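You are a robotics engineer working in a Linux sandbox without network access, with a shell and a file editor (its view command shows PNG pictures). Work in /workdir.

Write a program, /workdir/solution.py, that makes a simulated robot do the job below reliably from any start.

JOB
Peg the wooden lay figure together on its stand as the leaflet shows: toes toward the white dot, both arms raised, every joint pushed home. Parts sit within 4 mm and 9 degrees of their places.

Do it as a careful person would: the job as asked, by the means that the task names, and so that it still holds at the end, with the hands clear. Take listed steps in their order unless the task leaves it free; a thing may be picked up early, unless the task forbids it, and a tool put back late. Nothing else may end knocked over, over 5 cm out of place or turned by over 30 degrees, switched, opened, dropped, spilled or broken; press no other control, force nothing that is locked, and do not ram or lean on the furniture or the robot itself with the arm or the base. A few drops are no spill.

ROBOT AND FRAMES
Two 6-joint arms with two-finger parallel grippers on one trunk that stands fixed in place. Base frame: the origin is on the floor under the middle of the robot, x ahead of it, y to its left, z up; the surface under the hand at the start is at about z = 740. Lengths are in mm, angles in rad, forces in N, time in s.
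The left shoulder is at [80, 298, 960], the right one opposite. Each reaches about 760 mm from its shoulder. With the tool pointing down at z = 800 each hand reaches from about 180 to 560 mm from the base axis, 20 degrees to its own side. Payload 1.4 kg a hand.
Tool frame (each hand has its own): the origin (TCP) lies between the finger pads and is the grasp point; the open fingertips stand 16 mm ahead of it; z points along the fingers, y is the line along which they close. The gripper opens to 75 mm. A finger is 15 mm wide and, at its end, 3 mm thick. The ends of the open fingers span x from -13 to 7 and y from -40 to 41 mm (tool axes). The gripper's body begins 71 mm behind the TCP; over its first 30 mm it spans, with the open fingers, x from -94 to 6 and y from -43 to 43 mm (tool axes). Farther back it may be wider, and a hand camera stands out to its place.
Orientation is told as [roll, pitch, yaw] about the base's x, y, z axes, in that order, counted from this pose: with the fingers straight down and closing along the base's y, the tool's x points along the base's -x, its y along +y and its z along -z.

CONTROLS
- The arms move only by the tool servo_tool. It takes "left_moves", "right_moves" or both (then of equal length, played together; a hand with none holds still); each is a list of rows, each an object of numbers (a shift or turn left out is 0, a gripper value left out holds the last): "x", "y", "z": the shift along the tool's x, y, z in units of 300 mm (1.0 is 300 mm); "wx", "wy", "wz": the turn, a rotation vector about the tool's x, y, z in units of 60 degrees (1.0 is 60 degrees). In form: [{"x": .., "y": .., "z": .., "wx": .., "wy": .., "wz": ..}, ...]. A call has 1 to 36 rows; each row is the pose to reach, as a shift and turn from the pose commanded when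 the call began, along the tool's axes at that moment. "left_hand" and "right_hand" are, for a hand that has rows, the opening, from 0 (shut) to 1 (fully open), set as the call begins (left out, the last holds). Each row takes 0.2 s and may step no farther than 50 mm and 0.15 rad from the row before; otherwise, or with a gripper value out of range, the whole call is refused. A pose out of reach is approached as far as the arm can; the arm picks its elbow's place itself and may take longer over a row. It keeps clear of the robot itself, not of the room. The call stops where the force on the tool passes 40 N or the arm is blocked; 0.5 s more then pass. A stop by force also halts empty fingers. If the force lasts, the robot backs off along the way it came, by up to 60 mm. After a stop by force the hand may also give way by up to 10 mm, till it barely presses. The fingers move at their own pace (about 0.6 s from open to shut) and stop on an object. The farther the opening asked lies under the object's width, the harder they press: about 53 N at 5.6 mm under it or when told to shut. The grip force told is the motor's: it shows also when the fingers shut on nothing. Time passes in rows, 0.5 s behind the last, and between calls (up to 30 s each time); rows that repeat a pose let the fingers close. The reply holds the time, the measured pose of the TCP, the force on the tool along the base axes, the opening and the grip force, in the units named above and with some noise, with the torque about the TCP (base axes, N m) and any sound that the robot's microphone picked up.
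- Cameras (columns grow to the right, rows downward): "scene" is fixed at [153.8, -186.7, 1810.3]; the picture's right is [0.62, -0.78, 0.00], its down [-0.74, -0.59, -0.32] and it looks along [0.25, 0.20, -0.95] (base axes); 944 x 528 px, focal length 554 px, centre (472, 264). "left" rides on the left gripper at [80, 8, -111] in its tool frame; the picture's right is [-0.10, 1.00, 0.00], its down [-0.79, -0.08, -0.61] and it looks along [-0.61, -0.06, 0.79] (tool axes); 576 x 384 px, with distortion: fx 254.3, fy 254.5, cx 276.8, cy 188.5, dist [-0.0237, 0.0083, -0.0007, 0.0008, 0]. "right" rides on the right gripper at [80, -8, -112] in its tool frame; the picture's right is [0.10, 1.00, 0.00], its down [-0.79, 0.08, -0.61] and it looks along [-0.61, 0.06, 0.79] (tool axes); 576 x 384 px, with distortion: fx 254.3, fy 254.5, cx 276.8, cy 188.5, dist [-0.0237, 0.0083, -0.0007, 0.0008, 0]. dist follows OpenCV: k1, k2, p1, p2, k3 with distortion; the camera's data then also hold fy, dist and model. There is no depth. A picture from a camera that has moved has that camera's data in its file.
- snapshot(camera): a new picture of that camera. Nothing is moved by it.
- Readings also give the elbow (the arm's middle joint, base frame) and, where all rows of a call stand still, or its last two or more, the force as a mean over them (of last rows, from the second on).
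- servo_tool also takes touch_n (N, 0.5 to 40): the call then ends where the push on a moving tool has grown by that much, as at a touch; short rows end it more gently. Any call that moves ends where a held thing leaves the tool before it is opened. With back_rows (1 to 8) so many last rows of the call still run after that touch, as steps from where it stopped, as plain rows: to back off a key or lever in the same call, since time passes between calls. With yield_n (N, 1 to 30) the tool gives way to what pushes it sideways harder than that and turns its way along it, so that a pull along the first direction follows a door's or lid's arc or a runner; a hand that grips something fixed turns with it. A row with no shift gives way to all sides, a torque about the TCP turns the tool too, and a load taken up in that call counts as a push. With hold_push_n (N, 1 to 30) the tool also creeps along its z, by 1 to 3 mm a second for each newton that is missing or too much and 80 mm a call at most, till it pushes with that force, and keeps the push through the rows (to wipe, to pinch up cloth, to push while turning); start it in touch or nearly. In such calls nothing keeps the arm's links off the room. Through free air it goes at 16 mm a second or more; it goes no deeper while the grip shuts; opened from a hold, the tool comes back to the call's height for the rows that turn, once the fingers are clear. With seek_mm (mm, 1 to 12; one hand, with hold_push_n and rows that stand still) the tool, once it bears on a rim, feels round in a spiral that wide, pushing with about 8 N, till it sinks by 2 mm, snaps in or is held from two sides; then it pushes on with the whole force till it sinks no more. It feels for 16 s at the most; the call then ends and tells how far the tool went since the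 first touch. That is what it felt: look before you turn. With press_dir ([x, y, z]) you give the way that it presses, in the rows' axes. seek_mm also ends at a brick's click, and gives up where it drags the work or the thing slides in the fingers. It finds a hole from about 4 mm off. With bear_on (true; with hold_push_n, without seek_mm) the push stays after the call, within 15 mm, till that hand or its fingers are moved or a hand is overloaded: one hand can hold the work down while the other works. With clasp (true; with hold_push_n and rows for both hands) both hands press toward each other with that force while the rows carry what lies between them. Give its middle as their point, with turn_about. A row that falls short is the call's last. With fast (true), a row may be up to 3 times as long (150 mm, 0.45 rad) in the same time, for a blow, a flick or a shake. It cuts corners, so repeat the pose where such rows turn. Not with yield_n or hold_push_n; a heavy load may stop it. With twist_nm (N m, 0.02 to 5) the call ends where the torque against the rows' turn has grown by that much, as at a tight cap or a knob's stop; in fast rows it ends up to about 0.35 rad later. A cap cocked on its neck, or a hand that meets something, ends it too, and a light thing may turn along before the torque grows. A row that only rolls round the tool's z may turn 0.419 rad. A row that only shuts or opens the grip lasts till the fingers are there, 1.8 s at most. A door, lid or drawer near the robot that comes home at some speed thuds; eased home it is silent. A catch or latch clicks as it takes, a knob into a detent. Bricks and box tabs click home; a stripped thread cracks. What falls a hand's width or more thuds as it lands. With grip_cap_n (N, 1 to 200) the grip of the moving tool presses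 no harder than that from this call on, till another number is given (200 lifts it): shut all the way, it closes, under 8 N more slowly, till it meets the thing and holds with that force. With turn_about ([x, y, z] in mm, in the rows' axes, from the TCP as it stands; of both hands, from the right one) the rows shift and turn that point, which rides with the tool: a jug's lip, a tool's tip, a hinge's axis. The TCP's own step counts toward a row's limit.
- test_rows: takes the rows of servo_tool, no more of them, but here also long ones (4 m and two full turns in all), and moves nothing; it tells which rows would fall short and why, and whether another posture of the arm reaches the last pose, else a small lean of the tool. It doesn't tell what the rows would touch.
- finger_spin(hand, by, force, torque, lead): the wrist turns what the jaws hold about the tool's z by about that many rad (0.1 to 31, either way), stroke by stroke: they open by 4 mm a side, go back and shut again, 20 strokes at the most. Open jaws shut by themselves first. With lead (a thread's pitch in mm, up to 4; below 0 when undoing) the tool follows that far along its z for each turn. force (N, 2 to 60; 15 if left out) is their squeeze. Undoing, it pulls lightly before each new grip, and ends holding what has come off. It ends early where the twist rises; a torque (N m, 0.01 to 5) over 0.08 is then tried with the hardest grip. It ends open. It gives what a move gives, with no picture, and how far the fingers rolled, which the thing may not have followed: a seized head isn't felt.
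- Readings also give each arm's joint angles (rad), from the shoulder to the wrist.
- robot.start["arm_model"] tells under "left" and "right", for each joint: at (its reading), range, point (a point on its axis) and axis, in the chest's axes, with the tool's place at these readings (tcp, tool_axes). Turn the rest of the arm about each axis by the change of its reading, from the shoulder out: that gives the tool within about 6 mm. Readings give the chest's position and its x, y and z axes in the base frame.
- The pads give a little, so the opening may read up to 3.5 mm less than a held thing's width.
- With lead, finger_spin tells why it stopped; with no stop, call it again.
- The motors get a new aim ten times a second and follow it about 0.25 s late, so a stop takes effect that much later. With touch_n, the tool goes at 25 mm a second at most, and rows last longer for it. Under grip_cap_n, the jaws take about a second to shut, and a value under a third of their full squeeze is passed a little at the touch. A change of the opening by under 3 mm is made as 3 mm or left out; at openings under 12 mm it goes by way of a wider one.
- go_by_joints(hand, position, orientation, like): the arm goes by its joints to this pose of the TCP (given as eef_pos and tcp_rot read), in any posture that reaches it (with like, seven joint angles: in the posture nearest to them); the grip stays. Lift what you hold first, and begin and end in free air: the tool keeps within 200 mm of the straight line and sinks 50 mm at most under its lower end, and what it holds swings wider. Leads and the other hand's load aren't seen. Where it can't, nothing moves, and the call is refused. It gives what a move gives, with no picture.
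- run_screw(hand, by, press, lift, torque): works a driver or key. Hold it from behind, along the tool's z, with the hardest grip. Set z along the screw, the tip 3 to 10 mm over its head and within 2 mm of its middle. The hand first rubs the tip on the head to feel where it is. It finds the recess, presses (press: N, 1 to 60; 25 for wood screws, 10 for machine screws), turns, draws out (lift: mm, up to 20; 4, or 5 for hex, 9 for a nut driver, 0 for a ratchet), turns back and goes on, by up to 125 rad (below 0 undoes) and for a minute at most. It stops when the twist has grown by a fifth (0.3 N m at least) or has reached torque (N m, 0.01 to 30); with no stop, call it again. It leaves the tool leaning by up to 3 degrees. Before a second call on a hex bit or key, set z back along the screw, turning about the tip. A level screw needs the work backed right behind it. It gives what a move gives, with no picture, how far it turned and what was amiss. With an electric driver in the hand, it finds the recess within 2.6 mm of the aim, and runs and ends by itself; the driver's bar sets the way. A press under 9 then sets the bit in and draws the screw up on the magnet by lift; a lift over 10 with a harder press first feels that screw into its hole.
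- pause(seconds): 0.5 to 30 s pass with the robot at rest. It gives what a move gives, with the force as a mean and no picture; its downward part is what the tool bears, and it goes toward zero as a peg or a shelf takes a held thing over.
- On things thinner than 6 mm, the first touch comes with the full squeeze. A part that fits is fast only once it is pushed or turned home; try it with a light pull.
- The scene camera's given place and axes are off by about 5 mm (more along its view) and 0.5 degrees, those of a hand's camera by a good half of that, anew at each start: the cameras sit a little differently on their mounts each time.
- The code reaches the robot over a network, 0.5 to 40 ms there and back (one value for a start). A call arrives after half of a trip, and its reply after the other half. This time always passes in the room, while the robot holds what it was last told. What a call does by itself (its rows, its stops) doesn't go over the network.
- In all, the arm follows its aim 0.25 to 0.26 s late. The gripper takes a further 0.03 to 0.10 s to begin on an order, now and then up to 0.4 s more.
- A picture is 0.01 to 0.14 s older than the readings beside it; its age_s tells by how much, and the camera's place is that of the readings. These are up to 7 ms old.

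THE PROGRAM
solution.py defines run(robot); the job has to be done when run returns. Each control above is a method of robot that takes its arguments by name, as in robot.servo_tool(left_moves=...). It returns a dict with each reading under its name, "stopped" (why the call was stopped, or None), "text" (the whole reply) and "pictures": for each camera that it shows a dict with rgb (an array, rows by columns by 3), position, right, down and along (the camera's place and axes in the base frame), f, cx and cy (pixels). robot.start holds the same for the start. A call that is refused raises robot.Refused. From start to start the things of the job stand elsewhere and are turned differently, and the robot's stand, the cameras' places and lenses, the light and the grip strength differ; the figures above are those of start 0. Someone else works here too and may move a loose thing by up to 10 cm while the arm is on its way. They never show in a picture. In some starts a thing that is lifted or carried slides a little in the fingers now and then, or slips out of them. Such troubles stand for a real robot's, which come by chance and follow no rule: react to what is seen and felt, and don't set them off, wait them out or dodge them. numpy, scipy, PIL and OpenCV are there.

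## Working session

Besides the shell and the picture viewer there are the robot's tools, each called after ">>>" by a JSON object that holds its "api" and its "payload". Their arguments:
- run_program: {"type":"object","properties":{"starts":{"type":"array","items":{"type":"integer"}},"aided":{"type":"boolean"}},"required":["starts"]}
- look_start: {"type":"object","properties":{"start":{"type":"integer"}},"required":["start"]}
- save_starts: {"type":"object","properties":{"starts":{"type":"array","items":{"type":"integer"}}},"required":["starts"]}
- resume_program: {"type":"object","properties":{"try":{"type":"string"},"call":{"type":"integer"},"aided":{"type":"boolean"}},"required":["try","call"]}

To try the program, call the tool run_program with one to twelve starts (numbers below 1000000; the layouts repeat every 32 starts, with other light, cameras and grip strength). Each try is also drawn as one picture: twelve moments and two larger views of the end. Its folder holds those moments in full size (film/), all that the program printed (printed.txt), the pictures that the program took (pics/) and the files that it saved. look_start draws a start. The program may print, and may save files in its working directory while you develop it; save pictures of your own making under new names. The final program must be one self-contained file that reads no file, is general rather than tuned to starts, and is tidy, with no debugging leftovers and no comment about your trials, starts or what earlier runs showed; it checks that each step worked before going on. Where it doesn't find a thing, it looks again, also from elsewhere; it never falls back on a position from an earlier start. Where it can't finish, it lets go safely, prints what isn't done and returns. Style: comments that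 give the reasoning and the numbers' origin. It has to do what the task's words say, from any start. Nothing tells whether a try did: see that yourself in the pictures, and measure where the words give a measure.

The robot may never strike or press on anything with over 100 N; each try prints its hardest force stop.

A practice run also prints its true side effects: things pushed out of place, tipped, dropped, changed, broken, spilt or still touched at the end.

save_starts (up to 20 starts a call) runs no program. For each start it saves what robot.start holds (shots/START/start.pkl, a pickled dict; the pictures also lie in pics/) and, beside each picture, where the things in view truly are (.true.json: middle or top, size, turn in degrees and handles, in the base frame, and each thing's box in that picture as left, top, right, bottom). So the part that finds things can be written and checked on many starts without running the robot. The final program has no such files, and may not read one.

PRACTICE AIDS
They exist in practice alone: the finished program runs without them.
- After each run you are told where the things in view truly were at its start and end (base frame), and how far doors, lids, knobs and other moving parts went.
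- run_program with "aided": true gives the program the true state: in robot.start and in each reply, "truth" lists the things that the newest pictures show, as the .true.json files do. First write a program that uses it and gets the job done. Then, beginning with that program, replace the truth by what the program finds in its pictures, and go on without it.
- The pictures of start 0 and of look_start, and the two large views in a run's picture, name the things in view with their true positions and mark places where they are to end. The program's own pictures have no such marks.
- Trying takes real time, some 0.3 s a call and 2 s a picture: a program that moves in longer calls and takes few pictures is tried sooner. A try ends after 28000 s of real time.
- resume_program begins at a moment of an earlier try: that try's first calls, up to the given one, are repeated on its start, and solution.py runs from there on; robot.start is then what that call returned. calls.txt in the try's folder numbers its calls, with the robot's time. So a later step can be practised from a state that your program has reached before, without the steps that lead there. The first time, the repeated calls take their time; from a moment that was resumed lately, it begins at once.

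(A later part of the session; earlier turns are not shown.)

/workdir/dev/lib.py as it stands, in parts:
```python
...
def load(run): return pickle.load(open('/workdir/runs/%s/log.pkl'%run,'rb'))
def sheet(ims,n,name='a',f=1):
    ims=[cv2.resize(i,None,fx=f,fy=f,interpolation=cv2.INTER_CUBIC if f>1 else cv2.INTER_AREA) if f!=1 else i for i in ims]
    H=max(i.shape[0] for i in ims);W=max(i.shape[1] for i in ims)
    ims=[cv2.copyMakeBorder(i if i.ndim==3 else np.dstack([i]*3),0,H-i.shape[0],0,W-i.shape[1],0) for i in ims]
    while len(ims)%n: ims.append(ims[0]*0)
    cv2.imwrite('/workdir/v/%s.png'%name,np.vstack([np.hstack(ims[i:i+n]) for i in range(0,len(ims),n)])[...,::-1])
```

```bash
cd /workdir; cat src/s3_calib.py src/s4_tmp.py
```

```text
# ---------------------------------------------------------------------------------------------
# Calibration: where each hand and its camera truly are
# ---------------------------------------------------------------------------------------------

# The board as measured in pictures: a 760 x 320 mat, 11 mm thick, with its pins' middles 2 mm up.
MAT_LOW, MAT_HIGH, TABLE_Z = np.array([-225., -380.]), np.array([95., 380.]), -11.
PINS = np.array([(x, y, 2.) for x, ys in ((40, (300,)), (45, (210, 140, -140, -210, -280)),
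                                          (-55, (290, 140, -140, -230)), (-150, (140, -140)),
                                          (-160, (290, 220, 47.5, -47.5, -250))) for y in ys])

# The edges of the left hand's open fingers in its tool frame (the right hand mirrors them), each
# run with the finger on the same side. They are the mean of many camera mountings.
FINGER_EDGES = [np.array(edge) for edge in (
    [(6, -57.8, -42.7), (6, -55.5, -37.1), (6, -52.9, -31.0), (6, -50.1, -24.4), (6, -47.1, -17.1),
     (6, -44.1, -8.6), (6, -42.2, 2.3), (6, -39.9, 14.6)],
    [(3.1, -37.5, 16.5), (-7.2, -37.5, 14.8), (-13.8, -37.5, 7.5), (-19.9, -37.5, -0.2),
     (-25.3, -37.5, -8.2), (-30.5, -37.5, -15.9), (-35.4, -37.5, -23.3), (-40.1, -37.5, -30.5)],
    [(-30.6, 37.5, -21.8), (-26.4, 37.5, -14.8), (-22.2, 37.5, -7.4), (-17.7, 37.5, 0.2),
     (-12.0, 37.5, 7.0), (-6.0, 37.5, 13.8), (3.9, 37.5, 14.4)],
    [(6, 40.2, 14.8), (6, 43.1, -0.4), (6, 45.6, -13.0), (6, 49.5, -22.3), (6, 52.9, -30.5),
     (6, 56.0, -37.8), (6, 58.7, -44.3), (6, 60.5, -50.8), (6, 60.7, -57.3)])]


def peak_offset(strength, offsets):
    """Where along each row the strength peaks, by a parabola through the top three, and how high."""
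    k = np.clip(strength.argmax(1), 1, len(offsets) - 2)
    a, b, c = (strength[np.arange(len(k)), k + i] for i in (-1, 0, 1))
    step = np.clip(0.5 * (a - c) / np.minimum(a - 2 * b + c, -1e-9), -1, 1)
    return offsets[k] + step * (offsets[1] - offsets[0]), b


def fit_mount(view, side):
    """How far (6-vector in the tool frame) the camera sits off its mount, from the open fingers."""
    points = np.concatenate(FINGER_EDGES) * [1, side, 1]
    ahead = points + 0.01 * np.concatenate([np.gradient(e, axis=0) for e in FINGER_EDGES]) * [1, side, 1]
    grey = view.smooth.mean(2)

    def edges(x):
        camera = motion(x) @ nominal_mount(side)
        uv = view.project(points, camera)
        along = unit(view.project(ahead, camera) - uv)
        flow = np.stack([view.project(points, motion(x + d) @ nominal_mount(side)) - uv for d in np.eye(6)], -1)
        return uv, side * np.c_[along[:, 1], -along[:, 0]], flow

    uv, normal, flow = edges(np.zeros(6))
    shifts = grid(*[np.arange(-10, 10.1)] * 3)
    moved = uv + np.einsum('nij,gj->gni', flow[..., :3], shifts)
    out, on = sample(grey, moved + 2 * normal), sample(grey, moved - 2 * normal)
    contrast = np.clip((out - on) / (out + on + 10), -.3, .3).mean(1) - 2e-4 * (shifts ** 2).sum(1)
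    x = np.r_[shifts[contrast.argmax()], 0, 0, 0]
    prior = 1 / np.array([3, 3, 3, .3, .3, .3]) ** 2
    offsets = np.arange(-3, 3.01, .5)
    for _ in range(5):
        uv, normal, flow = edges(x)
        profile = sample(grey, uv[:, None] + offsets[:, None] * normal[:, None])
        miss, strength = peak_offset(profile[:, 2:] - profile[:, :-2], offsets[1:-1])
        weight = (strength > 5) / (0.3 ** 2 + miss ** 2)
        J = np.einsum('ni,nij->nj', normal, flow)
        x = x + np.linalg.solve(J.T * weight @ J + np.diag(prior), J.T @ (weight * miss) - prior * x)
    return x if np.mean((strength > 5) & (abs(miss) < .6)) > .6 else None


def pin_blobs(view):
    """The middles of small warm spots with nothing but mat around them."""
    warm = view.warmth
    around = cv2.medianBlur(np.clip(warm * 400 + 128, 0, 255).astype(np.uint8), 31)
    rise = warm - (around.astype(np.float32) - 128) / 400
    count, _, boxes, middles = cv2.connectedComponentsWithStats((rise > 0.055).astype(np.uint8))
    depths = view.local(view.on_level(middles, PINS[0, 2]))[:, 2]
    found = []
    for (x, y, w, h, area), depth in zip(boxes[1:], depths[1:]):
        width = np.sqrt(4 * area / np.pi) * depth / view.focal[0]
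        if area < 4 or not 4 < width < 13 or max(w, h) > 2.2 * min(w, h) or \
                not view.inside(np.array([(x, y), (x + w, y + h)]), 3).all():
            continue
        box = np.s_[y - 3:y + h + 3, x - 3:x + w + 3]
        rim = np.ones((h + 6, w + 6), bool)
        rim[1:-1, 1:-1] = False
        light = view.smooth[box].sum(2)[rim]
        top = rise[box].max()
        if top < 0.09 or np.percentile(warm[box][rim], 90) > warm[box].max() - 0.1 or \
                np.median(warm[box][rim]) > 0.02 or light.min() < 0.35 * np.median(light):
            continue
        weight = np.clip(rise[box] / top - 0.25, 0, 0.5)
        rows, columns = np.mgrid[box]
        found.append(np.array([(weight * columns).sum(), (weight * rows).sum()]) / weight.sum())
    return np.array(found).reshape(-1, 2)


def pose_from_points(view, points, uv, start, noise):
    """The camera pose that fits known points and the view's own pose, with the points' evidence.

    Evidence is (pose, H, b): a step d from that pose costs d'Hd - 2b'd."""
    pose, prior = start, np.linalg.inv(view.cov)
    for _ in range(6):
        local = view.local(points, pose)
        miss = uv - view.pixels(local)
        weight = np.repeat(1 / (noise ** 2 + 0.25 * (miss ** 2).sum(1)), 2)
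        J = view.own_flow(local).reshape(-1, 6)
        H, b = J.T * weight @ J, J.T @ (weight * miss.ravel())
        evidence = (pose, H, b)
        pose = pose @ motion(np.linalg.solve(H + prior, b + prior @ gap(pose, view.pose)))
    return pose, evidence


def match_pins(view, least):
    """The pins' evidence on the camera's pose, or None where fewer than least of them agree."""
    blobs = pin_blobs(view)
    if len(blobs) < least:
        return None
    seen = view.on_level(blobs, PINS[0, 2]) @ [1, 1j, 0]
    pins = PINS @ [1, 1j, 0]
    # Each pair of spots, taken for each pair of pins, gives a turn, a scale and a shift on the mat.
    i, j = np.triu_indices(len(seen), 1)
    k, m = np.nonzero(1 - np.eye(len(pins)))
    factor = (pins[k] - pins[m]) / (seen[i] - seen[j])[:, None]
    a, b = np.nonzero((abs(np.log(abs(factor))) < 0.2) & (abs(np.angle(factor)) < 0.5))
    mapped = (seen - seen[i[a], None]) * factor[a, b, None] + pins[k[b], None]
    reach = 10 + 4 * np.sqrt(np.trace(view.cov[:3, :3])) + 25 * np.sqrt(np.trace(view.cov[3:, 3:]))
    mapped = np.concatenate([seen[None], mapped[np.median(abs(mapped - seen), 1) < reach]])
    distance = abs(mapped[..., None] - pins)
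    votes = np.exp(-(distance.min(2) / 10) ** 2).sum(1)
    best, most, tried = None, least - 1, set()
    for guess in np.argsort(-votes)[:40]:
        which, close = distance[guess].argmin(1), distance[guess].min(1) < 14
        key = tuple(np.where(close, which, -1))
        if key in tried or len(tried) > 5:
            continue
        tried.add(key)
        pose = view.pose
        for tolerance in (5, 2.5, 1.2):
            if close.sum() < least:
                break
            pose, evidence = pose_from_points(view, PINS[which[close]], blobs[close], pose, 0.25)
            miss, which = cKDTree(view.project(PINS, pose)).query(blobs)
            close = miss < tolerance
        else:
            step = gap(view.pose, pose)
            if close.sum() > most and step @ np.linalg.solve(view.cov, step) < 60:
                best, most = evidence, close.sum()
    return best


class Calibration:
    """Turns an arm's readings into true poses in the board frame, fitted to all its pictures so far.

    The 28 numbers (mm and degrees): the root's pose, an offset for each joint, the sag of four
    joints per N m, the play of each joint, and a last correction at the tool. A reading is the six
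    motor angles and, for each joint, the side (-1 to 1) of its play that the motor leans on."""

    # The board may stand anywhere before the robot; the rest follows the robot's description.
    MEAN = np.r_[np.zeros(12), 0, 0, .5, .5, .15, .02, .02, .05, .12, .12, np.zeros(6)]
    SPREAD = np.r_[150, 150, 6, .7, .7, 12, 1, 2, 2, 2.5, 2.5, 2.5, .12, .15, .7, .7,
                   .08, .04, .04, .06, .08, .08, 1.5, 1.5, 1.5, .3, .3, .3]
    # What no model explains from one picture to the next, per joint in degrees.
    SCATTER = np.array([.12, .05, .05, .08, .13, .13])

    def __init__(self, side):
        self.side = side
        self.first_root = shift(60 - 520, 300 * side - 50, 960 - 751)
        self.x, self.cov = self.MEAN.copy(), np.diag(self.SPREAD ** 2)
        self.mount = nominal_mount(side)
        self.mount_fits, self.evidence = [], []

    @property
    def play(self):
        return np.maximum(self.x[16:22], 0.02) * DEG

    @property
    def root(self):
        return self.first_root @ motion(self.x[:6])

    def bend(self, q, x=None):
        """True joint angles less the motors', play aside."""
        x = self.x if x is None else x
        return (x[6:12] + np.r_[0, x[12:16], 0] * weight_torque(q)) * DEG

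    def joints(self, reading, x=None):
        x = self.x if x is None else x
        q, lean = reading[..., :6], reading[..., 6:]
        return q + self.bend(q, x) - x[16:22] * DEG * lean

    def tool(self, joints, x=None):
        x = self.x if x is None else x
        return self.first_root @ motion(x[:6]) @ forward(joints) @ motion(x[22:])

    def solve(self, tool):
        """The true joint angles that put the tool there."""
        return backward(inv(self.root) @ tool @ inv(motion(self.x[22:])))

    def cameras(self, readings):
        """The camera poses, their change with the 28 numbers, and their scatter."""
        joints = self.joints(readings)
        poses = self.tool(joints) @ self.mount
        slopes = [gap(poses, self.tool(self.joints(readings, x), x) @ self.mount)
                  for x in self.x + 0.01 * np.eye(len(self.x))]
        wobble = np.stack([gap(poses, self.tool(joints + d) @ self.mount) for d in np.diag(self.SCATTER * DEG)], -1)
        scatter = wobble @ np.swapaxes(wobble, -1, -2) + np.diag(np.r_[[.2] * 3, [.03] * 3] ** 2)
        return poses, np.stack(slopes, -1) / 0.01, scatter

    def place(self, view):
        poses, slopes, scatter = self.cameras(view.reading[None])
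        view.pose, view.cov = poses[0], slopes[0] @ self.cov @ slopes[0].T + scatter[0]

    def learn_mount(self, view):
        fit = fit_mount(view, self.side)
        if fit is not None:
            self.mount_fits.append(fit)
            self.mount = motion(np.median(self.mount_fits, 0)) @ nominal_mount(self.side)

    def learn(self, reading, evidence):
        self.evidence.append((reading,) + evidence)
        readings, poses, H, b = map(np.array, zip(*self.evidence))
        prior = 1 / self.SPREAD ** 2
        for _ in range(6):
            model, J, scatter = self.cameras(readings)
            soften = np.linalg.inv(np.eye(6) + H @ scatter)
            weight = soften @ H
            pull = (soften @ (b[..., None] - H @ gap(poses, model)[..., None]))[..., 0]
            # A picture that the rest contradict counts less; the newest one has not been fitted yet.
            surprise = np.einsum('ni,nij,nj->n', pull, np.linalg.pinv(weight, 1e-7, hermitian=True), pull)
            trust = 1 / (1 + surprise / max(15, np.median(surprise)))
            if len(trust) < 6:
                trust[:] = 1
            information = np.einsum('n,nik,nij,njl->kl', trust, J, weight, J, optimize=True) + np.diag(prior)
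            step = np.linalg.solve(information, np.einsum('n,nik,ni->k', trust, J, pull) - prior * (self.x - self.MEAN))
            self.x = self.x + step
            if abs(step).max() < 0.05:
                break
        self.cov = np.linalg.inv(information)


def apply_evidence(view, evidence):
    """Moves the view to the pose that its evidence and its present pose agree on."""
    pose, H, b = evidence
    prior = np.linalg.inv(view.cov)
    view.cov = np.linalg.inv(H + prior)
    view.pose = pose @ motion(view.cov @ (b + prior @ gap(pose, view.pose)))


LEAFLET_LOW,LEAFLET_HIGH=np.array([-12,-230,-10]),np.array([150,230,320])
LEAFLET=shift(118,-260,TABLE_Z)@turn(1,30*DEG)
STAND_BALLS=np.r_[ball_row((0,0,15),(0,0,186),2.5,70),[(r*np.cos(a),r*np.sin(a),5,14) for r,n in ((0,1),(20,6),(38,12),(56,20)) for a in np.arange(n)*2*np.pi/n]]
```

```bash
cd /workdir; cat src/s6_hand.py; cat dev/mk.sh dev/lib.py dev/rec.py dev/xbase.py dev/e3.py
```

```text
# ---------------------------------------------------------------------------------------------
# The arms: their bulk, and moving them despite soft, sticky joints
# ---------------------------------------------------------------------------------------------

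def ball_row(a, b, radius, count):
    return np.c_[np.linspace(a, b, count), np.full(count, radius)]


def box_distance(points, low, high):
    outside = np.maximum(low - points, points - high)
    return norm(np.maximum(outside, 0)) + np.minimum(outside.max(-1), 0)


# A finger is a wedge. By its z in the tool frame: how far it reaches toward -x, and its thickness.
WEDGE_Z = (-50, -42, -31, -22, -11, 0, 10, 16)
WEDGE_X = (-94, -66, -52, -44, -34, -24, -15, -8)
WEDGE_THICK = (23.5, 21, 16, 12.5, 8.2, 5.7, 3.8, 3)
# Balls (x, y, z, radius) that cover the links, by joint frame, as seen with the other hand's camera.
LINK_BALLS = {1: ball_row((0, 0, 60), (0, 0, 264), 46, 5),
              2: ball_row((-50, 0, 40), (-60, 0, 245), 42, 6),
              3: np.array([(0, 0, 35, 42), (-48, 0, 68, 44), (-78, 0, 68, 44)]),
              6: np.r_[ball_row((-45, 0, -100), (-45, 0, -185), 32, 4), [(-85, 0, -93, 20)],
                       ball_row((-5, 0, -120), (65, 0, -120), 12, 5)]}
CAMERA_BALL = np.array([84, 8, -119, 17])
# The plate that both arms stand on, in the base frame, with 10 mm to spare.
TRUNK_LOW, TRUNK_HIGH = np.array([-200, -445, 790]), np.array([178, 445, 880])


def jaw_distance(p, opening):
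    """The distance of points, in the tool frame, from the fingers and the gripper's front."""
    x, z, out = p[..., 0], p[..., 2], abs(p[..., 1]) - opening / 2
    beyond = np.stack([np.maximum(x - 6.5, 0.75 * (np.interp(z, WEDGE_Z, WEDGE_X) - x)),
                       np.maximum(-out, 0.94 * (out - np.interp(z, WEDGE_Z, WEDGE_THICK))),
                       np.maximum(z - 16.5, -60 - z)], -1)
    finger = norm(np.maximum(beyond, 0)) + np.minimum(beyond.max(-1), 0)
    wide = max(45, opening / 2 + 24)
    return np.minimum(finger, box_distance(p, np.array([-96, -wide, -86]), np.array([7, wide, -49])))


def jaw_points(opening):
    """Points along the edges of the fingers and the gripper's front."""
    half, wide = opening / 2, max(45, opening / 2 + 24)
    points = [(x, s * (half + y), z) for z, back, thick in zip(WEDGE_Z, WEDGE_X, WEDGE_THICK)
              for x in (6.5, back) for y in (0, thick) for s in (1, -1) if y or z > -20]
    return np.array(points + list(itertools.product((-96, -45, 7), (-wide, 0, wide), (-49, -86))), float)


def subdivide(path, step, swing):
    """The joint path with points between, at most step mm and swing rad apart at the tool."""
    path = np.asarray(path)
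    out = [path[:1]]
    for a, b in zip(path[:-1], path[1:]):
        tools = forward(np.linspace(a, b, 9))
        moves = gap(tools[:-1], tools[1:])
        size = max(8 * norm(moves[:, :3]).max() / step, 8 * norm(moves[:, 3:]).max() * DEG / swing,
                   abs(b - a).max() / (1.3 * swing))
        out.append(np.linspace(a, b, int(np.ceil(max(size, 1))) + 1)[1:])
    return np.concatenate(out)


class Hand:
    """One arm. It is moved by true joint angles, which become rows for the robot's own kinematics."""

    def __init__(self, robot, name):
        self.robot, self.name, self.side = robot, name, SIDE[name]
        self.cal = Calibration(self.side)
        first_joint = robot.start['arm_model'][name]['point'][0]
        self.base = shift(*np.round(robot.start['chest position']) + [first_joint[0], first_joint[1], 0])
        self.command = self.told_pose(robot.start)
        self.reading = np.r_[backward(inv(self.base) @ self.command), np.zeros(6)]
        # How far each joint stops short of its command, going down and going up; learnt while moving.
        self.friction = np.tile(np.array([.2, .25, .25, .6, .55, .6]) * DEG, (2, 1))
        self.opening = 75.
        self.note(robot.start)

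    def told_pose(self, reply):
        M = shift(*reply[self.name + '_eef_pos'])
        M[:3, :3] = Rotation.from_euler('xyz', reply[self.name + '_tcp_rot']).as_matrix() @ np.diag([-1, 1, -1])
        return M

    def leaned(self, reading, q):
        """The reading after the motors have gone to q: they cross their play before the links follow."""
        return np.r_[q, np.clip(reading[6:] + (q - reading[:6]) / self.cal.play, -1, 1)]

    def note(self, reply):
        a, s = reply[self.name + '_joint angles'], -self.side
        q = np.array([s * a[0], a[1], a[3], a[4], s * (a[5] - np.pi / 2), s * a[6]])
        by_pose = backward(inv(self.base) @ self.told_pose(reply))
        self.reading = self.leaned(self.reading, (q + by_pose) / 2 if abs(q - by_pose).max() < 0.005 else q)
        self.width = reply[self.name + '_grip_width']
        self.squeeze = reply[self.name + '_finger_force']
        self.force = np.array(reply[self.name + '_force'], float)

    @property
    def joints(self):
        return self.cal.joints(self.reading)

    @property
    def pose(self):
        return self.cal.tool(self.joints)

    @property
    def from_base(self):
        return self.cal.root @ inv(self.base)

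    def look(self, picture=None):
        """A new picture, placed by the calibration. Its camera data are the finest reading there is."""
        view = View(picture or self.robot.snapshot(camera=self.name)['pictures'][self.name])
        self.reading = self.leaned(self.reading, backward(inv(self.base) @ view.told @ inv(nominal_mount(self.side))))
        view.hand, view.reading, view.opening = self, self.reading, self.width
        self.cal.place(view)
        return view

    def balls(self, joints):
        frames = link_frames(joints)
        balls = [(frames[k], b) for k, b in LINK_BALLS.items()] + [(frames[6], CAMERA_BALL[None] * [1, self.side, 1, 1])]
        return (np.concatenate([carry(self.cal.root @ F, b[:, :3]) for F, b in balls], -2),
                np.concatenate([b[:, 3] for _, b in balls]))

    def bulk(self, joints=None):
        """The whole arm as balls, for the other arm to keep away from."""
        joints = self.joints if joints is None else joints
        centres, radii = self.balls(joints)
        jaws = carry(self.cal.tool(joints), jaw_points(self.width))
        return np.r_[np.c_[centres, radii], np.c_[jaws, np.full(len(jaws), 8.)]]

    def send(self, commands, opening=None, **options):
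        """Plays motor angles, one set to a row; returns the last reply."""
        if opening is not None:
            self.opening = opening
            options[self.name + '_hand'] = float(np.clip(opening / 75, 0, 1))
        poses = self.base @ forward(np.asarray(commands))
        for first in range(0, len(poses), 36):
            batch = poses[first:first + 36]
            rows = [dict(zip(('x', 'y', 'z', 'wx', 'wy', 'wz'), map(float, v)))
                    for v in gap(self.command, batch) / [300, 300, 300, 60, 60, 60]]
            reply = self.robot.servo_tool(**{self.name + '_moves': rows}, **options)
            self.command = self.told_pose(reply) if 'pose is now the measured' in reply['text'] else batch[-1]
            if reply['stopped']:
                break
        return reply

    def plan_motors(self, path):
        """For each step of a path: the command that overcomes friction and play, and the reading to come."""
        reading, joints, commands = self.reading, self.joints, []
        for goal, bend in zip(path, self.cal.bend(path)):
            way = np.clip((goal - joints) / (0.04 * DEG), -1, 1)
            lean = reading[6:] + abs(way) * (np.sign(way) - reading[6:])
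            reading, joints = np.r_[goal - bend + self.cal.play * lean, lean], goal
            commands.append(reading[:6] + way * np.where(way > 0, self.friction[1], self.friction[0]))
        return np.array(commands), reading, way

    def follow(self, path, opening=None, step=38., swing=0.11, rest=0, learn=True, **options):
        """Goes through true joint angles. Returns why it was stopped, or None."""
        path = subdivide(np.r_[self.joints[None], np.atleast_2d(path)], step, swing)[1:]
        commands, expected, way = self.plan_motors(path)
        commands = subdivide(np.r_[backward(inv(self.base) @ self.command)[None], commands], 48, 0.145)[1:]
        reply = self.send(np.r_[commands, np.repeat(commands[-1:], rest, 0)], opening, **options)
        if not reply['stopped']:
            self.reading = expected
        self.note(reply)
        short = (expected[:6] - self.reading[:6]) * way
        if learn and not reply['stopped'] and abs(short).max() < DEG:
            self.friction += 0.25 * short * np.array([way < -0.9, way > 0.9])
        return reply['stopped']

    def line(self, start, goal, spacing=10.):
        """The joint path along the straight line between two tool poses."""
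        way = gap(start, goal)
        count = int(np.ceil(max(norm(way[:3]) / spacing, norm(way[3:]) / 5, 1)))
        return self.cal.solve(start @ motion(way * np.linspace(0, 1, count + 1)[1:, None]))

    def set_opening(self, opening, **options):
        """Moves the fingers alone: a row that stands still lasts until they are there."""
        reply = self.send(backward(inv(self.base) @ self.command)[None], opening, **options)
        self.note(reply)
        return reply['stopped']


class Space:
    """What one arm has to keep clear of: balls, the table, the mat, the leaflet and the trunk."""

    def __init__(self, hand, balls, leaflet):
        self.hand, self.balls = hand, balls
        self.boxes = [(np.eye(4), np.array([-900, -900, -100]), np.array([900, 900, TABLE_Z])),
                      (np.eye(4), np.r_[MAT_LOW, -100], np.r_[MAT_HIGH, 0]),
                      (inv(hand.from_base), TRUNK_LOW, TRUNK_HIGH),
                      (inv(leaflet), LEAFLET_LOW, LEAFLET_HIGH)]

    def clearance(self, joints, opening, load=None):
        """The least distance (mm) for each posture. The load is balls in the tool frame.

        The calibration is poorer away from the fingers, so the links count as 4 mm nearer."""
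        hand = self.hand
        least = np.empty(len(joints))
        for first in range(0, len(joints), 400):
            some = joints[first:first + 400]
            tools = hand.cal.tool(some)
            centres, radii = hand.balls(some)
            radii = radii + 4
            # The upper arm's five balls stand on the trunk.
            points, sizes = np.concatenate([centres[:, 5:], carry(tools, jaw_points(opening))], 1), radii[5:]
            sizes = np.r_[sizes, np.zeros(points.shape[1] - len(sizes))]
            if load is not None:
                held = carry(tools, load[:, :3])
                centres, radii = np.concatenate([centres, held], 1), np.r_[radii, load[:, 3]]
                points, sizes = np.concatenate([points, held], 1), np.r_[sizes, load[:, 3]]
            found = [(box_distance(carry(M, points), low, high) - sizes).min(1) for M, low, high in self.boxes]
            near = cKDTree(points.reshape(-1, 3)[::2]).query(self.balls[:, :3])[0] - self.balls[:, 3]
            balls = self.balls[(near < 110) | (self.balls[:, 2] > 150)]
            if len(balls):
                found.append((jaw_distance(carry(inv(tools), balls[:, :3]), opening) - balls[:, 3]).min(1))
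                square = (centres ** 2).sum(-1)[..., None] + (balls[:, :3] ** 2).sum(-1) - 2 * centres @ balls[:, :3].T
                found.append((np.sqrt(np.maximum(square, 0)) - radii[:, None] - balls[:, 3]).min((1, 2)))
            least[first:first + 400] = np.min(found, 0)
        return least

    def free(self, path, opening, load, margin):
        """Whether a joint path keeps the margin; near its ends it may be as tight as they are."""
        path = subdivide(path, 9, 0.05)
        room = self.clearance(path, opening, load)
        steps = np.arange(len(path))
        allowed = np.minimum(margin, np.minimum(room[0] - 0.5 + 1.5 * steps, room[-1] - 0.5 + 1.5 * steps[::-1]))
        return (room >= allowed).all()

    def route(self, start, goal, opening, load=None, margin=14.):
        """A joint path between two postures: straight if that is free, else the shortest detour found."""
        if self.free([start, goal], opening, load, margin):
            return np.array([start, goal])
        cal, random = self.hand.cal, np.random.default_rng(0)
        ends = cal.tool(np.array([start, goal]))

        def retreats(joints, tool):
            """Postures near an end: higher up, drawn back along the fingers, and so on."""
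            moves = np.r_[[UP * d for d in (40, 90, 150)], [-tool[:3, 2] * d for d in (50, 110)],
                          random.normal(0, 55, (14, 3)) + 35 * UP - 50 * tool[:3, 2]]
            options = cal.solve(placed(np.tile(tool, (len(moves), 1, 1)), tool[:3, 3] + moves))
            options = options[slack(options) > 0.03]
            return [joints] + [q for q in options[self.clearance(options, opening, load) > margin][:9]
                               if self.free([joints, q], opening, load, margin)]

        folded = [None] + [np.array([q1, -0.2, 1.9, 0.9, 0, (start[5] + goal[5]) / 2])
                           for q1 in ((start[0] + goal[0]) / 2, start[0], goal[0], 0.3 * self.hand.side)]
        paths = [np.array([q for q in (start, a, via, b, goal) if q is not None])
                 for a, via, b in itertools.product(retreats(start, ends[0]), folded, retreats(goal, ends[1]))]
        paths.sort(key=lambda path: norm(np.diff(path, axis=0) * [2, 2, 1.5, 1, 1, .7]).sum())
        for path in paths[:250]:
            path = path[np.r_[True, abs(np.diff(path, axis=0)).max(1) > 0]]
            if self.clearance((path[1:] + path[:-1]) / 2, opening, load).min() > 0 and self.free(path, opening, load, margin):
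                return path
        return None


#!/bin/bash
cd /workdir; (echo "import os;os.environ['OMP_NUM_THREADS']='1';os.environ['OPENBLAS_NUM_THREADS']='1'"; cat src/s*.py; for f in "$@"; do cat dev/$f.py; done) > solution.py; python3 -m py_compile solution.py
import os,sys,glob,pickle,time
os.environ['OMP_NUM_THREADS']='1';os.environ['OPENBLAS_NUM_THREADS']='1'
for f in sorted(glob.glob('/workdir/src/s*.py')): exec(compile(open(f).read(),f,'exec'))
np.set_printoptions(precision=2,suppress=True,linewidth=170)
def load(run): return pickle.load(open('/workdir/runs/%s/log.pkl'%run,'rb'))
def sheet(ims,n,name='a',f=1):
    ims=[cv2.resize(i,None,fx=f,fy=f,interpolation=cv2.INTER_CUBIC if f>1 else cv2.INTER_AREA) if f!=1 else i for i in ims]
    H=max(i.shape[0] for i in ims);W=max(i.shape[1] for i in ims)
    ims=[cv2.copyMakeBorder(i if i.ndim==3 else np.dstack([i]*3),0,H-i.shape[0],0,W-i.shape[1],0) for i in ims]
    while len(ims)%n: ims.append(ims[0]*0)
    cv2.imwrite('/workdir/v/%s.png'%name,np.vstack([np.hstack(ims[i:i+n]) for i in range(0,len(ims),n)])[...,::-1])
import pickle,time
LOG=[]
class Rec:
    """records every call"""
    def __init__(s,robot):
        s._r=robot;s.start=robot.start;s.Refused=robot.Refused;s.n=0;s.tag='';LOG.append(dict(kind='start',r=robot.start))
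    def __getattr__(s,name):
        def call(**kw):
            t=time.time();r=getattr(s._r,name)(**kw);s.n+=1;s.last=r
            LOG.append(dict(kind=name,kw=kw,r=r,n=s.n,real=time.time()-t,tag=s.tag));return r
        return call
def save(): pickle.dump(LOG,open('log.pkl','wb'))
OUT=open('out.txt','w')
def say(*a): print(*a,file=OUT,flush=True)
np.set_printoptions(precision=2,suppress=True,linewidth=170)
def extra(r): return [l for l in r['text'].split('\n') if not l.startswith(('clock','left_','right_','chest','stops so','left joints','right joints'))]
def learn(view,least=4):
    c=view.hand.cal
    if view.opening>74 and len(c.mount_fits)<5: c.learn_mount(view);c.place(view)
    ev=match_pins(view,least)
    if ev: c.learn(view.reading,ev);c.place(view);apply_evidence(view,ev)
    view.ev=ev
    return ev
def sight(hand,target,dist,az,el,alpha=.33):
    R=tool_axes(az,52.3*DEG-el+alpha);d=np.array([np.cos(az)*np.cos(el),np.sin(az)*np.cos(el),-np.sin(el)])
    return placed(R,np.array(target)-dist*d-R[:3,:3]@hand.cal.mount[:3,3])
class X:
    def __init__(s,robot):
        s.robot=robot;s.H={h:Hand(robot,h) for h in SIDE};s.extra=np.zeros((0,4));s.views=[]
    def other(s,h): return s.H['left' if h.name=='right' else 'right']
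    def space(s,h,balls=None): return Space(h,np.r_[STAND_BALLS,s.extra if balls is None else balls,s.other(h).bulk()+[0,0,0,15]],LEAFLET)
    def go(s,h,M,load=None,**kw):
        q=h.cal.solve(M) if M.ndim==2 else M;p=s.space(h).route(h.joints,q,max(h.width,kw.get('opening') or 0),load)
        if p is None: say('no route');return False
        st=h.follow(p[1:],rest=1,**kw)
        if st: say('STOP',st)
        return not st
    def look(s,h,least=4):
        v=h.look();learn(v,least);s.views.append(v);v.tag=s.robot.tag;return v
    def park(s,h): s.go(h,h.cal.solve(h.from_base@placed(tool_axes(.2*h.side,.2),(270,380*h.side,1000))))
    def survey(s):
        for h in s.H.values():
            learn(h.look(s.robot.start['pictures'][h.name]),6)
            for p,az,pitch in (((330,230,1010),-.1,.2),((380,150,1020),-.3,.3),((300,330,1000),.1,.2),((270,130,1000),-.4,0)):
                if len(h.cal.evidence)>=2: break
                h.follow(backward(inv(h.base)@placed(tool_axes(az*h.side,pitch),np.array(p)*[1,h.side,1])),rest=1);s.look(h,6)
            s.park(h)
        s.extra=np.array([(x,y,0,90) for x in range(-260,260,80) for y in range(-440,441,80)],float)
        for h in s.H.values():
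            for t,dist,daz,el in SURVEY:
                t=np.array(t)*[1,h.side,1];d=t-h.cal.root[:3,3];best=None
                for k in (1,.7,.4,0):
                  for de in (0,8,-8,16,-16):
                    M=sight(h,t,dist,np.arctan2(d[1],d[0])+daz*h.side*k,(el+de)*DEG);q=h.cal.solve(M)
                    if best is None and slack(q)>.06 and s.space(h).clearance(q[None],75)[0]>15: best=q
                if best is None: say('skip',h.name,t);continue
                if s.go(h,best): v=s.look(h);say(h.name,t,v.ev is not None,np.round(gap(h.cal.tool(best),h.pose),1))
            s.park(h)
        for v in s.views:
            v.hand.cal.place(v)
            if v.ev: apply_evidence(v,v.ev)
        s.extra=np.zeros((0,4))
    def truth_pose(s,t):
        off=np.mean([h.from_base[:3,3] for h in s.H.values()],0);off[2]=-751
        return np.array(t['centre'])+off
    def truth_balls(s,truth,skip=None):
        out=[]
        for t in truth:
            if t is skip: continue
            c=s.truth_pose(t);r=max(t['size'][:2])/2+3;out+=[(c[0],c[1],z,r) for z in np.linspace(c[2]-t['size'][2]/2,c[2]+t['size'][2]/2-r*.6,4)]
        return np.array(out)
SURVEY=[((-130,300,0),300,0,80),((-130,260,0),300,.8,58),((30,300,0),310,.5,60),((130,280,0),310,-.3,55),((100,120,0),310,.5,50),((-30,100,0),300,-.5,62),((-140,80,0),300,-.3,82),((-100,170,0),290,-.8,48),((0,220,0),330,0,36)]
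def run(robot):
    robot=Rec(robot);x=X(robot)
    try:
        robot.tag='survey';x.survey()
        robot.tag='scene';truth=robot.snapshot(camera='scene')['truth']
        for v in x.views: v.tag='survey'
        truth=list({(t['name'],tuple(t['centre'])):t for e in LOG for t in e['r'].get('truth',[]) if e['kind']!='start'}.values());say(len(truth))
        x.extra=x.truth_balls(truth);done=set()
        for h in x.H.values():
          for t in truth:
            c=x.truth_pose(t)
            if c[1]*h.side<0: continue
            d=c-h.cal.root[:3,3];az0=np.arctan2(d[1],d[0]);robot.tag=t['name']
            for da in (-.8,0,.8):
                found=False
                for el in (15,22,30,38,46,55,65) if da else (65,55,45):
                  for dist,alpha in ((110,.36),(130,.42),(150,.45)):
                    M=sight(h,c,dist,az0+da,el*DEG,alpha);q=h.cal.solve(M)
                    if not found and slack(q)>.06 and x.space(h).clearance(q[None],75)[0]>12:
                        found=True
                        if x.go(h,q): v=x.look(h);say(t['name'],da,el,dist,v.ev is not None)
          robot.tag='stand'
          for da,el in ((-.6,25),(0,50),(.5,15),(0,30)):
              d=-h.cal.root[:3,3];M=sight(h,(0,0,20),190,np.arctan2(d[1],d[0])+da*h.side,el*DEG,.35);q=h.cal.solve(M)
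              if slack(q)>.06 and x.space(h).clearance(q[None],75)[0]>12 and x.go(h,q): x.look(h)
          x.park(h)
        for h in x.H.values(): say(h.name,h.cal.x,h.friction/DEG)
    finally:
        for v in x.views:
            v.hand.cal.place(v)
            if v.ev: apply_evidence(v,v.ev)
        pickle.dump(dict(views=[dict({k:a for k,a in v.__dict__.items() if k not in('hand','cache')},name=v.hand.name,tool=v.pose@inv(v.hand.cal.mount)) for v in x.views],truth=truth,cal={n:h.cal.__dict__ for n,h in x.H.items()},scene=[e['r']['pictures']['scene'] for e in LOG if e.get('tag')=='scene']),open('views.pkl','wb'))
```

>>> {"api": "run_program", "payload": {"starts": [0,3], "aided": true}}

```text
start 0: the program ran to its end; ended at 58 s after 47 calls; force stops 0; side effects: none; picture: runs/006_start0/film.png
truly, at the start (base frame, mm): figure foot middle [470.0, 405.0, 767.0], turned -90.0 degrees; figure foot middle [410.0, 1.0, 767.0], turned 33.0 degrees; figure shin middle [635.0, 268.0, 777.0], turned 5.0 degrees; figure shin middle [350.0, 65.0, 788.0], turned -87.0 degrees; figure thigh middle [551.0, 342.0, 790.0], turned -38.0 degrees; figure thigh middle [331.0, -84.0, 790.0], turned 55.0 degrees; figure pelvis middle [301.0, 221.0, 775.0], turned 165.0 degrees; figure waist ball middle [500.0, -91.0, 768.0], turned -3.0 degrees; figure torso middle [339.0, 443.0, 786.0], turned -79.0 degrees; figure neck middle [575.0, 279.0, 765.0], turned -2.0 degrees; figure head middle [504.0, -266.0, 773.0], turned 149.0 degrees; figure arm middle [376.0, 272.0, 766.0], turned -177.0 degrees; figure arm middle [390.0, -234.0, 766.0], turned -118.0 degrees; figure forearm middle [396.0, 351.0, 779.0], turned -102.0 degrees; figure forearm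 middle [506.0, -161.0, 779.0], turned -2.0 degrees; figure hand middle [568.0, 407.0, 769.0], turned 62.0 degrees
truly, at the end (base frame, mm): figure foot middle [470.0, 405.0, 767.0], turned -90.0 degrees; figure foot middle [410.0, 1.0, 767.0], turned 33.0 degrees; figure shin middle [635.0, 268.0, 777.0], turned 5.0 degrees; figure shin middle [350.0, 65.0, 788.0], turned -87.0 degrees; figure thigh middle [551.0, 342.0, 790.0], turned -38.0 degrees; figure thigh middle [331.0, -84.0, 790.0], turned 55.0 degrees; figure pelvis middle [301.0, 221.0, 775.0], turned 165.0 degrees; figure waist ball middle [500.0, -91.0, 768.0], turned -3.0 degrees; figure torso middle [339.0, 443.0, 786.0], turned -79.0 degrees; figure neck middle [575.0, 279.0, 765.0], turned -2.0 degrees; figure head middle [504.0, -266.0, 773.0], turned 149.0 degrees; figure arm middle [376.0, 272.0, 766.0], turned -177.0 degrees; figure arm middle [390.0, -234.0, 766.0], turned -118.0 degrees; figure forearm middle [396.0, 351.0, 779.0], turned -102.0 degrees; figure forearm middle [506.0, -161.0, 779.0], turned -2.0 degrees; figure hand middle [568.0, 407.0, 769.0], turned 62.0 degrees

start 3: the program ran to its end; ended at 63 s after 53 calls; force stops 0; side effects: none; picture: runs/006_start3/film.png
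truly, at the start (base frame, mm): figure foot middle [458.0, 325.0, 767.0], turned -96.0 degrees; figure foot middle [528.0, -257.0, 767.0], turned -52.0 degrees; figure shin middle [540.0, 418.0, 788.0], turned 160.0 degrees; figure shin middle [525.0, -112.0, 788.0], turned 35.0 degrees; figure thigh middle [597.0, 451.0, 790.0], turned -55.0 degrees; figure thigh middle [435.0, 98.0, 790.0], turned 26.0 degrees; figure pelvis middle [340.0, -114.0, 775.0], turned 158.0 degrees; figure waist ball middle [452.0, -55.0, 768.0], turned -151.0 degrees; figure torso middle [605.0, 324.0, 786.0], turned 165.0 degrees; figure neck middle [597.0, 257.0, 765.0], turned -114.0 degrees; figure head middle [520.0, -20.0, 773.0], turned -176.0 degrees; figure arm middle [696.0, 208.0, 755.0], turned 61.0 degrees; figure arm middle [429.0, -3.0, 766.0], turned -9.0 degrees; figure forearm middle [547.0, 190.0, 779.0], turned 149.0 degrees; figure forearm middle [583.0, -263.0, 779.0], turned 148.0 degrees; figure hand middle [395.0, 423.0, 769.0], turned -119.0 degrees
truly, at the end (base frame, mm): figure foot middle [458.0, 325.0, 767.0], turned -96.0 degrees; figure foot middle [528.0, -257.0, 767.0], turned -52.0 degrees; figure shin middle [540.0, 418.0, 788.0], turned 160.0 degrees; figure shin middle [525.0, -112.0, 788.0], turned 35.0 degrees; figure thigh middle [597.0, 451.0, 790.0], turned -55.0 degrees; figure thigh middle [435.0, 98.0, 790.0], turned 26.0 degrees; figure pelvis middle [340.0, -114.0, 775.0], turned 158.0 degrees; figure waist ball middle [452.0, -55.0, 768.0], turned -151.0 degrees; figure torso middle [605.0, 324.0, 786.0], turned 165.0 degrees; figure neck middle [597.0, 257.0, 765.0], turned -114.0 degrees; figure head middle [520.0, -20.0,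 773.0], turned -176.0 degrees; figure arm middle [696.0, 208.0, 755.0], turned 61.0 degrees; figure arm middle [429.0, -3.0, 766.0], turned -9.0 degrees; figure forearm middle [547.0, 190.0, 779.0], turned 149.0 degrees; figure forearm middle [583.0, -263.0, 779.0], turned 148.0 degrees; figure hand middle [395.0, 423.0, 769.0], turned -119.0 degrees
```

```bash
cd /workdir; cat runs/006_start0/out.txt; cat runs/006_start3/out.txt | head -50; ls runs/006_start0
```

```text
left [-130  300    0] True [ 1.6 -1.7  0.7 -0.4  0.3 -0.3]
left [-130  260    0] True [ 1.3 -0.3  0.8 -0.2  0.1  0.2]
left [ 30 300   0] True [-0.9  0.9 -0.9  0.  -0.1  0.1]
left [130 280   0] False [ 2.2  0.4  1.4  0.   0.2 -0.2]
left [100 120   0] False [ 0.9 -1.4 -0.6  0.2 -0.2  0.2]
left [-30 100   0] True [ 2.  -0.9  1.2  0.5  0.2 -0. ]
left [-140   80    0] True [ 0.6  0.4  0.3 -0.1  0.4  0.1]
left [-100  170    0] True [-0.2  1.4 -1.  -0.   0.2 -0.2]
left [  0 220   0] True [-2.  -0.  -0.9 -0.  -0.4 -0.1]
right [-130 -300    0] True [ 0.2 -0.1 -2.9  0.6 -0.3 -0.4]
right [-130 -260    0] True [ 0.9 -1.2 -1.2  0.2  0.1 -0.4]
right [  30 -300    0] False [ 0.5 -2.5  0.7  0.1  0.3  0.2]
right [ 130 -280    0] True [ 2.5 -1.4  0.9 -0.   0.5  0.1]
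right [ 100 -120    0] False [ 4.3 -1.8  1.3  0.1  0.4 -0.3]
right [ -30 -100    0] True [ 2.1  0.6  0.5 -0.1  0.4 -0. ]
right [-140  -80    0] True [ 1.4  0.7  2.4 -0.1  0.5  0.1]
right [-100 -170    0] True [ 0.6 -0.3 -0.6  0.1  0.3  0. ]
right [   0 -220    0] True [-0.2 -0.1 -1.   0.2 -0.2  0. ]
19
left [  5.75 -26.26  -3.24   0.15  -0.42  -0.44  -0.     0.22  -0.37   0.37  -0.49  -3.69   0.03  -0.02   0.6    0.84   0.09   0.02   0.03   0.05   0.11   0.06  -0.41   0.33
  -0.02   0.21   0.07  -0.06] [[ 0.12  0.14  0.34  0.53  0.61  0.66]
 [-0.02  0.34 -0.02  0.63  0.5   0.63]]
right [ 19.68 -28.89  -3.66  -0.37  -0.52   0.31   0.     1.09  -0.54   3.57   1.27  -0.95   0.01  -0.03   0.65   0.9    0.05  -0.     0.01   0.04   0.07   0.13   0.7    1.12
  -1.04  -0.01  -0.11  -0.05] [[0.06 0.29 0.47 0.58 0.57 0.57]
 [0.1  0.4  0.25 0.79 0.43 0.71]]
left [-130  300    0] True [ 5.2 -0.6 -1.4 -0.8  0.4 -0.7]
left [-130  260    0] True [ 1.1 -0.8 -0.9 -0.   0.   0.3]
left [ 30 300   0] True [ 2.4  2.1  1.9 -0.4  0.2 -0.2]
left [130 280   0] False [ 0.5  0.4  0.2 -0.   0.  -0.4]
left [100 120   0] False [ 2.4 -0.8 -1.4  0.1  0.3  0.2]
left [-30 100   0] True [-0.7 -0.4  1.   0.3  0.  -0.3]
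left [-140   80    0] True [-0.7 -0.6 -0.5  0.2  0.6  0.1]
left [-100  170    0] True [ 1.3 -0.4 -0.1 -0.2  0.3 -0.3]
left [  0 220   0] True [-0.9 -0.1 -0.3 -0.1 -0.3 -0. ]
right [-130 -300    0] True [-1.8  1.1 -0.6 -0.3 -0.2  0.2]
right [-130 -260    0] True [ 3.5 -2.2  1.6  0.   0.4  0.6]
right [  30 -300    0] False [-1.2 -3.1  1.5  0.2 -0.1 -0. ]
right [ 130 -280    0] True [ 6.4 -0.2  4.  -0.5  0.7  0.1]
right [ 100 -120    0] True [-0.7  3.2  0.1 -0.3 -0.2  0.1]
right [ -30 -100    0] True [ 1.9 -0.1  3.8 -0.1  0.4  0. ]
right [-140  -80    0] True [ 2.5  1.2 -3.7  0.1 -0.1 -0.1]
right [-100 -170    0] True [ 4.5  1.9  2.4 -0.2  0.4  0.3]
right [   0 -220    0] True [ 3.  -0.2 -0.3  0.3  0.3  0.1]
20
left [-42.82 -32.68  -4.08   0.07  -0.55  -0.35  -0.    -0.26   0.4    0.07  -1.2    2.05   0.04  -0.06   0.56   0.91   0.09   0.01   0.02   0.07   0.1    0.11  -0.23  -0.05
  -0.13   0.18  -0.01   0.03] [[0.07 0.38 0.17 0.61 0.56 0.56]
 [0.13 0.26 0.16 0.51 0.55 0.7 ]]
right [-38.96 -34.23   0.59  -0.25  -0.66  -0.42  -0.     0.46   0.22   0.3   -2.06   2.12   0.01   0.04   0.1    1.04   0.1    0.01  -0.01   0.03   0.16   0.13   1.13  -0.2
  -0.96  -0.08   0.     0.04] [[-0.01  0.15  0.57  0.52  0.65  0.53]
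 [ 0.19  0.38  0.01  0.75  0.61  0.75]]
calls.txt
film
film.png
out.txt
pics
printed.txt
solution.py
views.pkl
```

View /workdir/runs/006_start0/film.png

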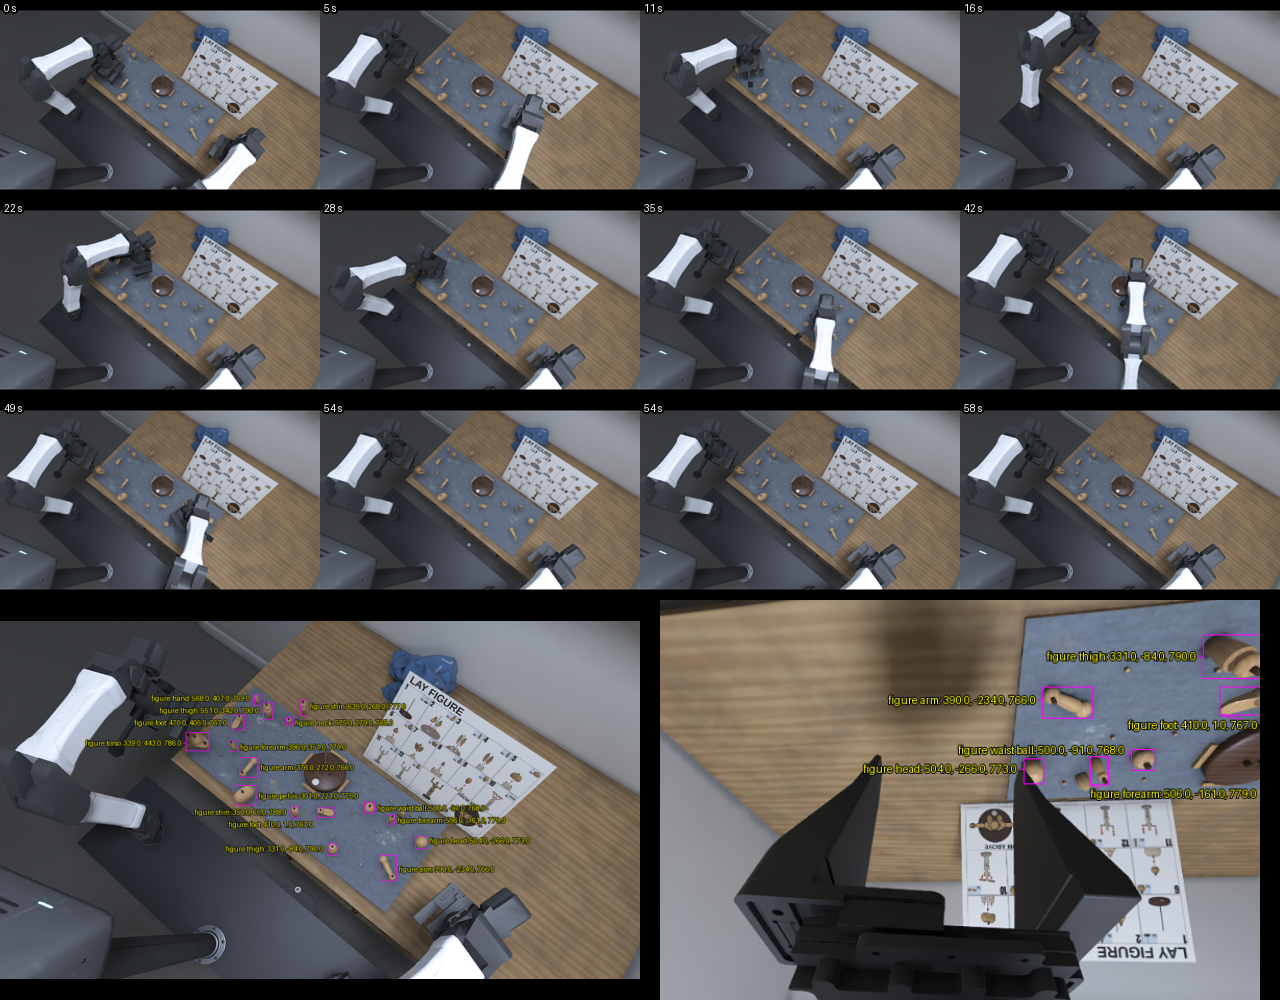

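```bash
cd /workdir; cat > /tmp/a.py <<'E'
exec(open('/workdir/dev/lib.py').read())
D=pickle.load(open('runs/006_start0/views.pkl','rb'))
for t in D['truth']: print(t)
sheet([v['rgb'][::-1,::-1] for v in D['views'] if v['name']=='left'][:12],3,'a')
E
python3 /tmp/a.py
```

```text
{'name': 'figure foot', 'centre': [470.0, 405.0, 767.0], 'size': [21.0, 48.0, 33.0], 'yaw': -90.0, 'tilt': 0, 'foot_top_z': [751.0, 784.0]}
{'name': 'figure foot', 'centre': [410.0, 1.0, 767.0], 'size': [21.0, 48.0, 33.0], 'yaw': 33.0, 'tilt': 0, 'foot_top_z': [751.0, 784.0]}
{'name': 'figure shin', 'centre': [635.0, 268.0, 777.0], 'size': [22.0, 22.0, 74.0], 'yaw': 5.0, 'tilt': 0, 'foot_top_z': [740.0, 814.0]}
{'name': 'figure shin', 'centre': [350.0, 65.0, 788.0], 'size': [22.0, 22.0, 74.0], 'yaw': -87.0, 'tilt': 0, 'foot_top_z': [751.0, 825.0]}
{'name': 'figure thigh', 'centre': [551.0, 342.0, 790.0], 'size': [26.0, 26.0, 78.0], 'yaw': -38.0, 'tilt': 0, 'foot_top_z': [751.0, 829.0]}
{'name': 'figure thigh', 'centre': [331.0, -84.0, 790.0], 'size': [26.0, 26.0, 78.0], 'yaw': 55.0, 'tilt': 0, 'foot_top_z': [751.0, 829.0]}
{'name': 'figure pelvis', 'centre': [301.0, 221.0, 775.0], 'size': [67.0, 36.0, 48.0], 'yaw': 165.0, 'tilt': 0, 'foot_top_z': [751.0, 799.0]}
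{'name': 'figure waist ball', 'centre': [500.0, -91.0, 768.0], 'size': [31.0, 31.0, 34.0], 'yaw': -3.0, 'tilt': 0, 'foot_top_z': [751.0, 785.0]}
{'name': 'figure torso', 'centre': [339.0, 443.0, 786.0], 'size': [80.0, 40.0, 70.0], 'yaw': -79.0, 'tilt': 0, 'foot_top_z': [751.0, 821.0]}
{'name': 'figure neck', 'centre': [575.0, 279.0, 765.0], 'size': [18.0, 18.0, 29.0], 'yaw': -2.0, 'tilt': 0, 'foot_top_z': [751.0, 780.0]}
{'name': 'figure head', 'centre': [504.0, -266.0, 773.0], 'size': [33.0, 33.0, 44.0], 'yaw': 149.0, 'tilt': 0, 'foot_top_z': [751.0, 795.0]}
{'name': 'figure arm', 'centre': [376.0, 272.0, 766.0], 'size': [74.0, 22.0, 29.0], 'yaw': -177.0, 'tilt': 0, 'foot_top_z': [751.0, 780.0]}
{'name': 'figure arm', 'centre': [390.0, -234.0, 766.0], 'size': [74.0, 22.0, 29.0], 'yaw': -118.0, 'tilt': 0, 'foot_top_z': [751.0, 780.0]}
{'name': 'figure forearm', 'centre': [396.0, 351.0, 779.0], 'size': [17.0, 17.0, 56.0], 'yaw': -102.0, 'tilt': 0, 'foot_top_z': [751.0, 807.0]}
{'name': 'figure forearm', 'centre': [506.0, -161.0, 779.0], 'size': [17.0, 17.0, 56.0], 'yaw': -2.0, 'tilt': 0, 'foot_top_z': [751.0, 807.0]}
{'name': 'figure hand', 'centre': [568.0, 407.0, 769.0], 'size': [22.0, 14.0, 36.0], 'yaw': 62.0, 'tilt': 0, 'foot_top_z': [751.0, 787.0]}
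{'name': 'figure hand', 'centre': [542.0, -174.0, 769.0], 'size': [22.0, 14.0, 36.0], 'yaw': -57.0, 'tilt': 0, 'foot_top_z': [751.0, 787.0]}
{'name': 'figure stand', 'centre': [508.0, 80.0, 844.0], 'size': [128.0, 128.0, 187.0], 'yaw': -90.0, 'tilt': 0, 'foot_top_z': [751.0, 938.0]}
{'name': 'figure board', 'centre': [448.0, 80.0, 749.0], 'size': [760.0, 320.0, 18.0], 'yaw': -90.0, 'tilt': 0, 'foot_top_z': [740.0, 758.0]}
```

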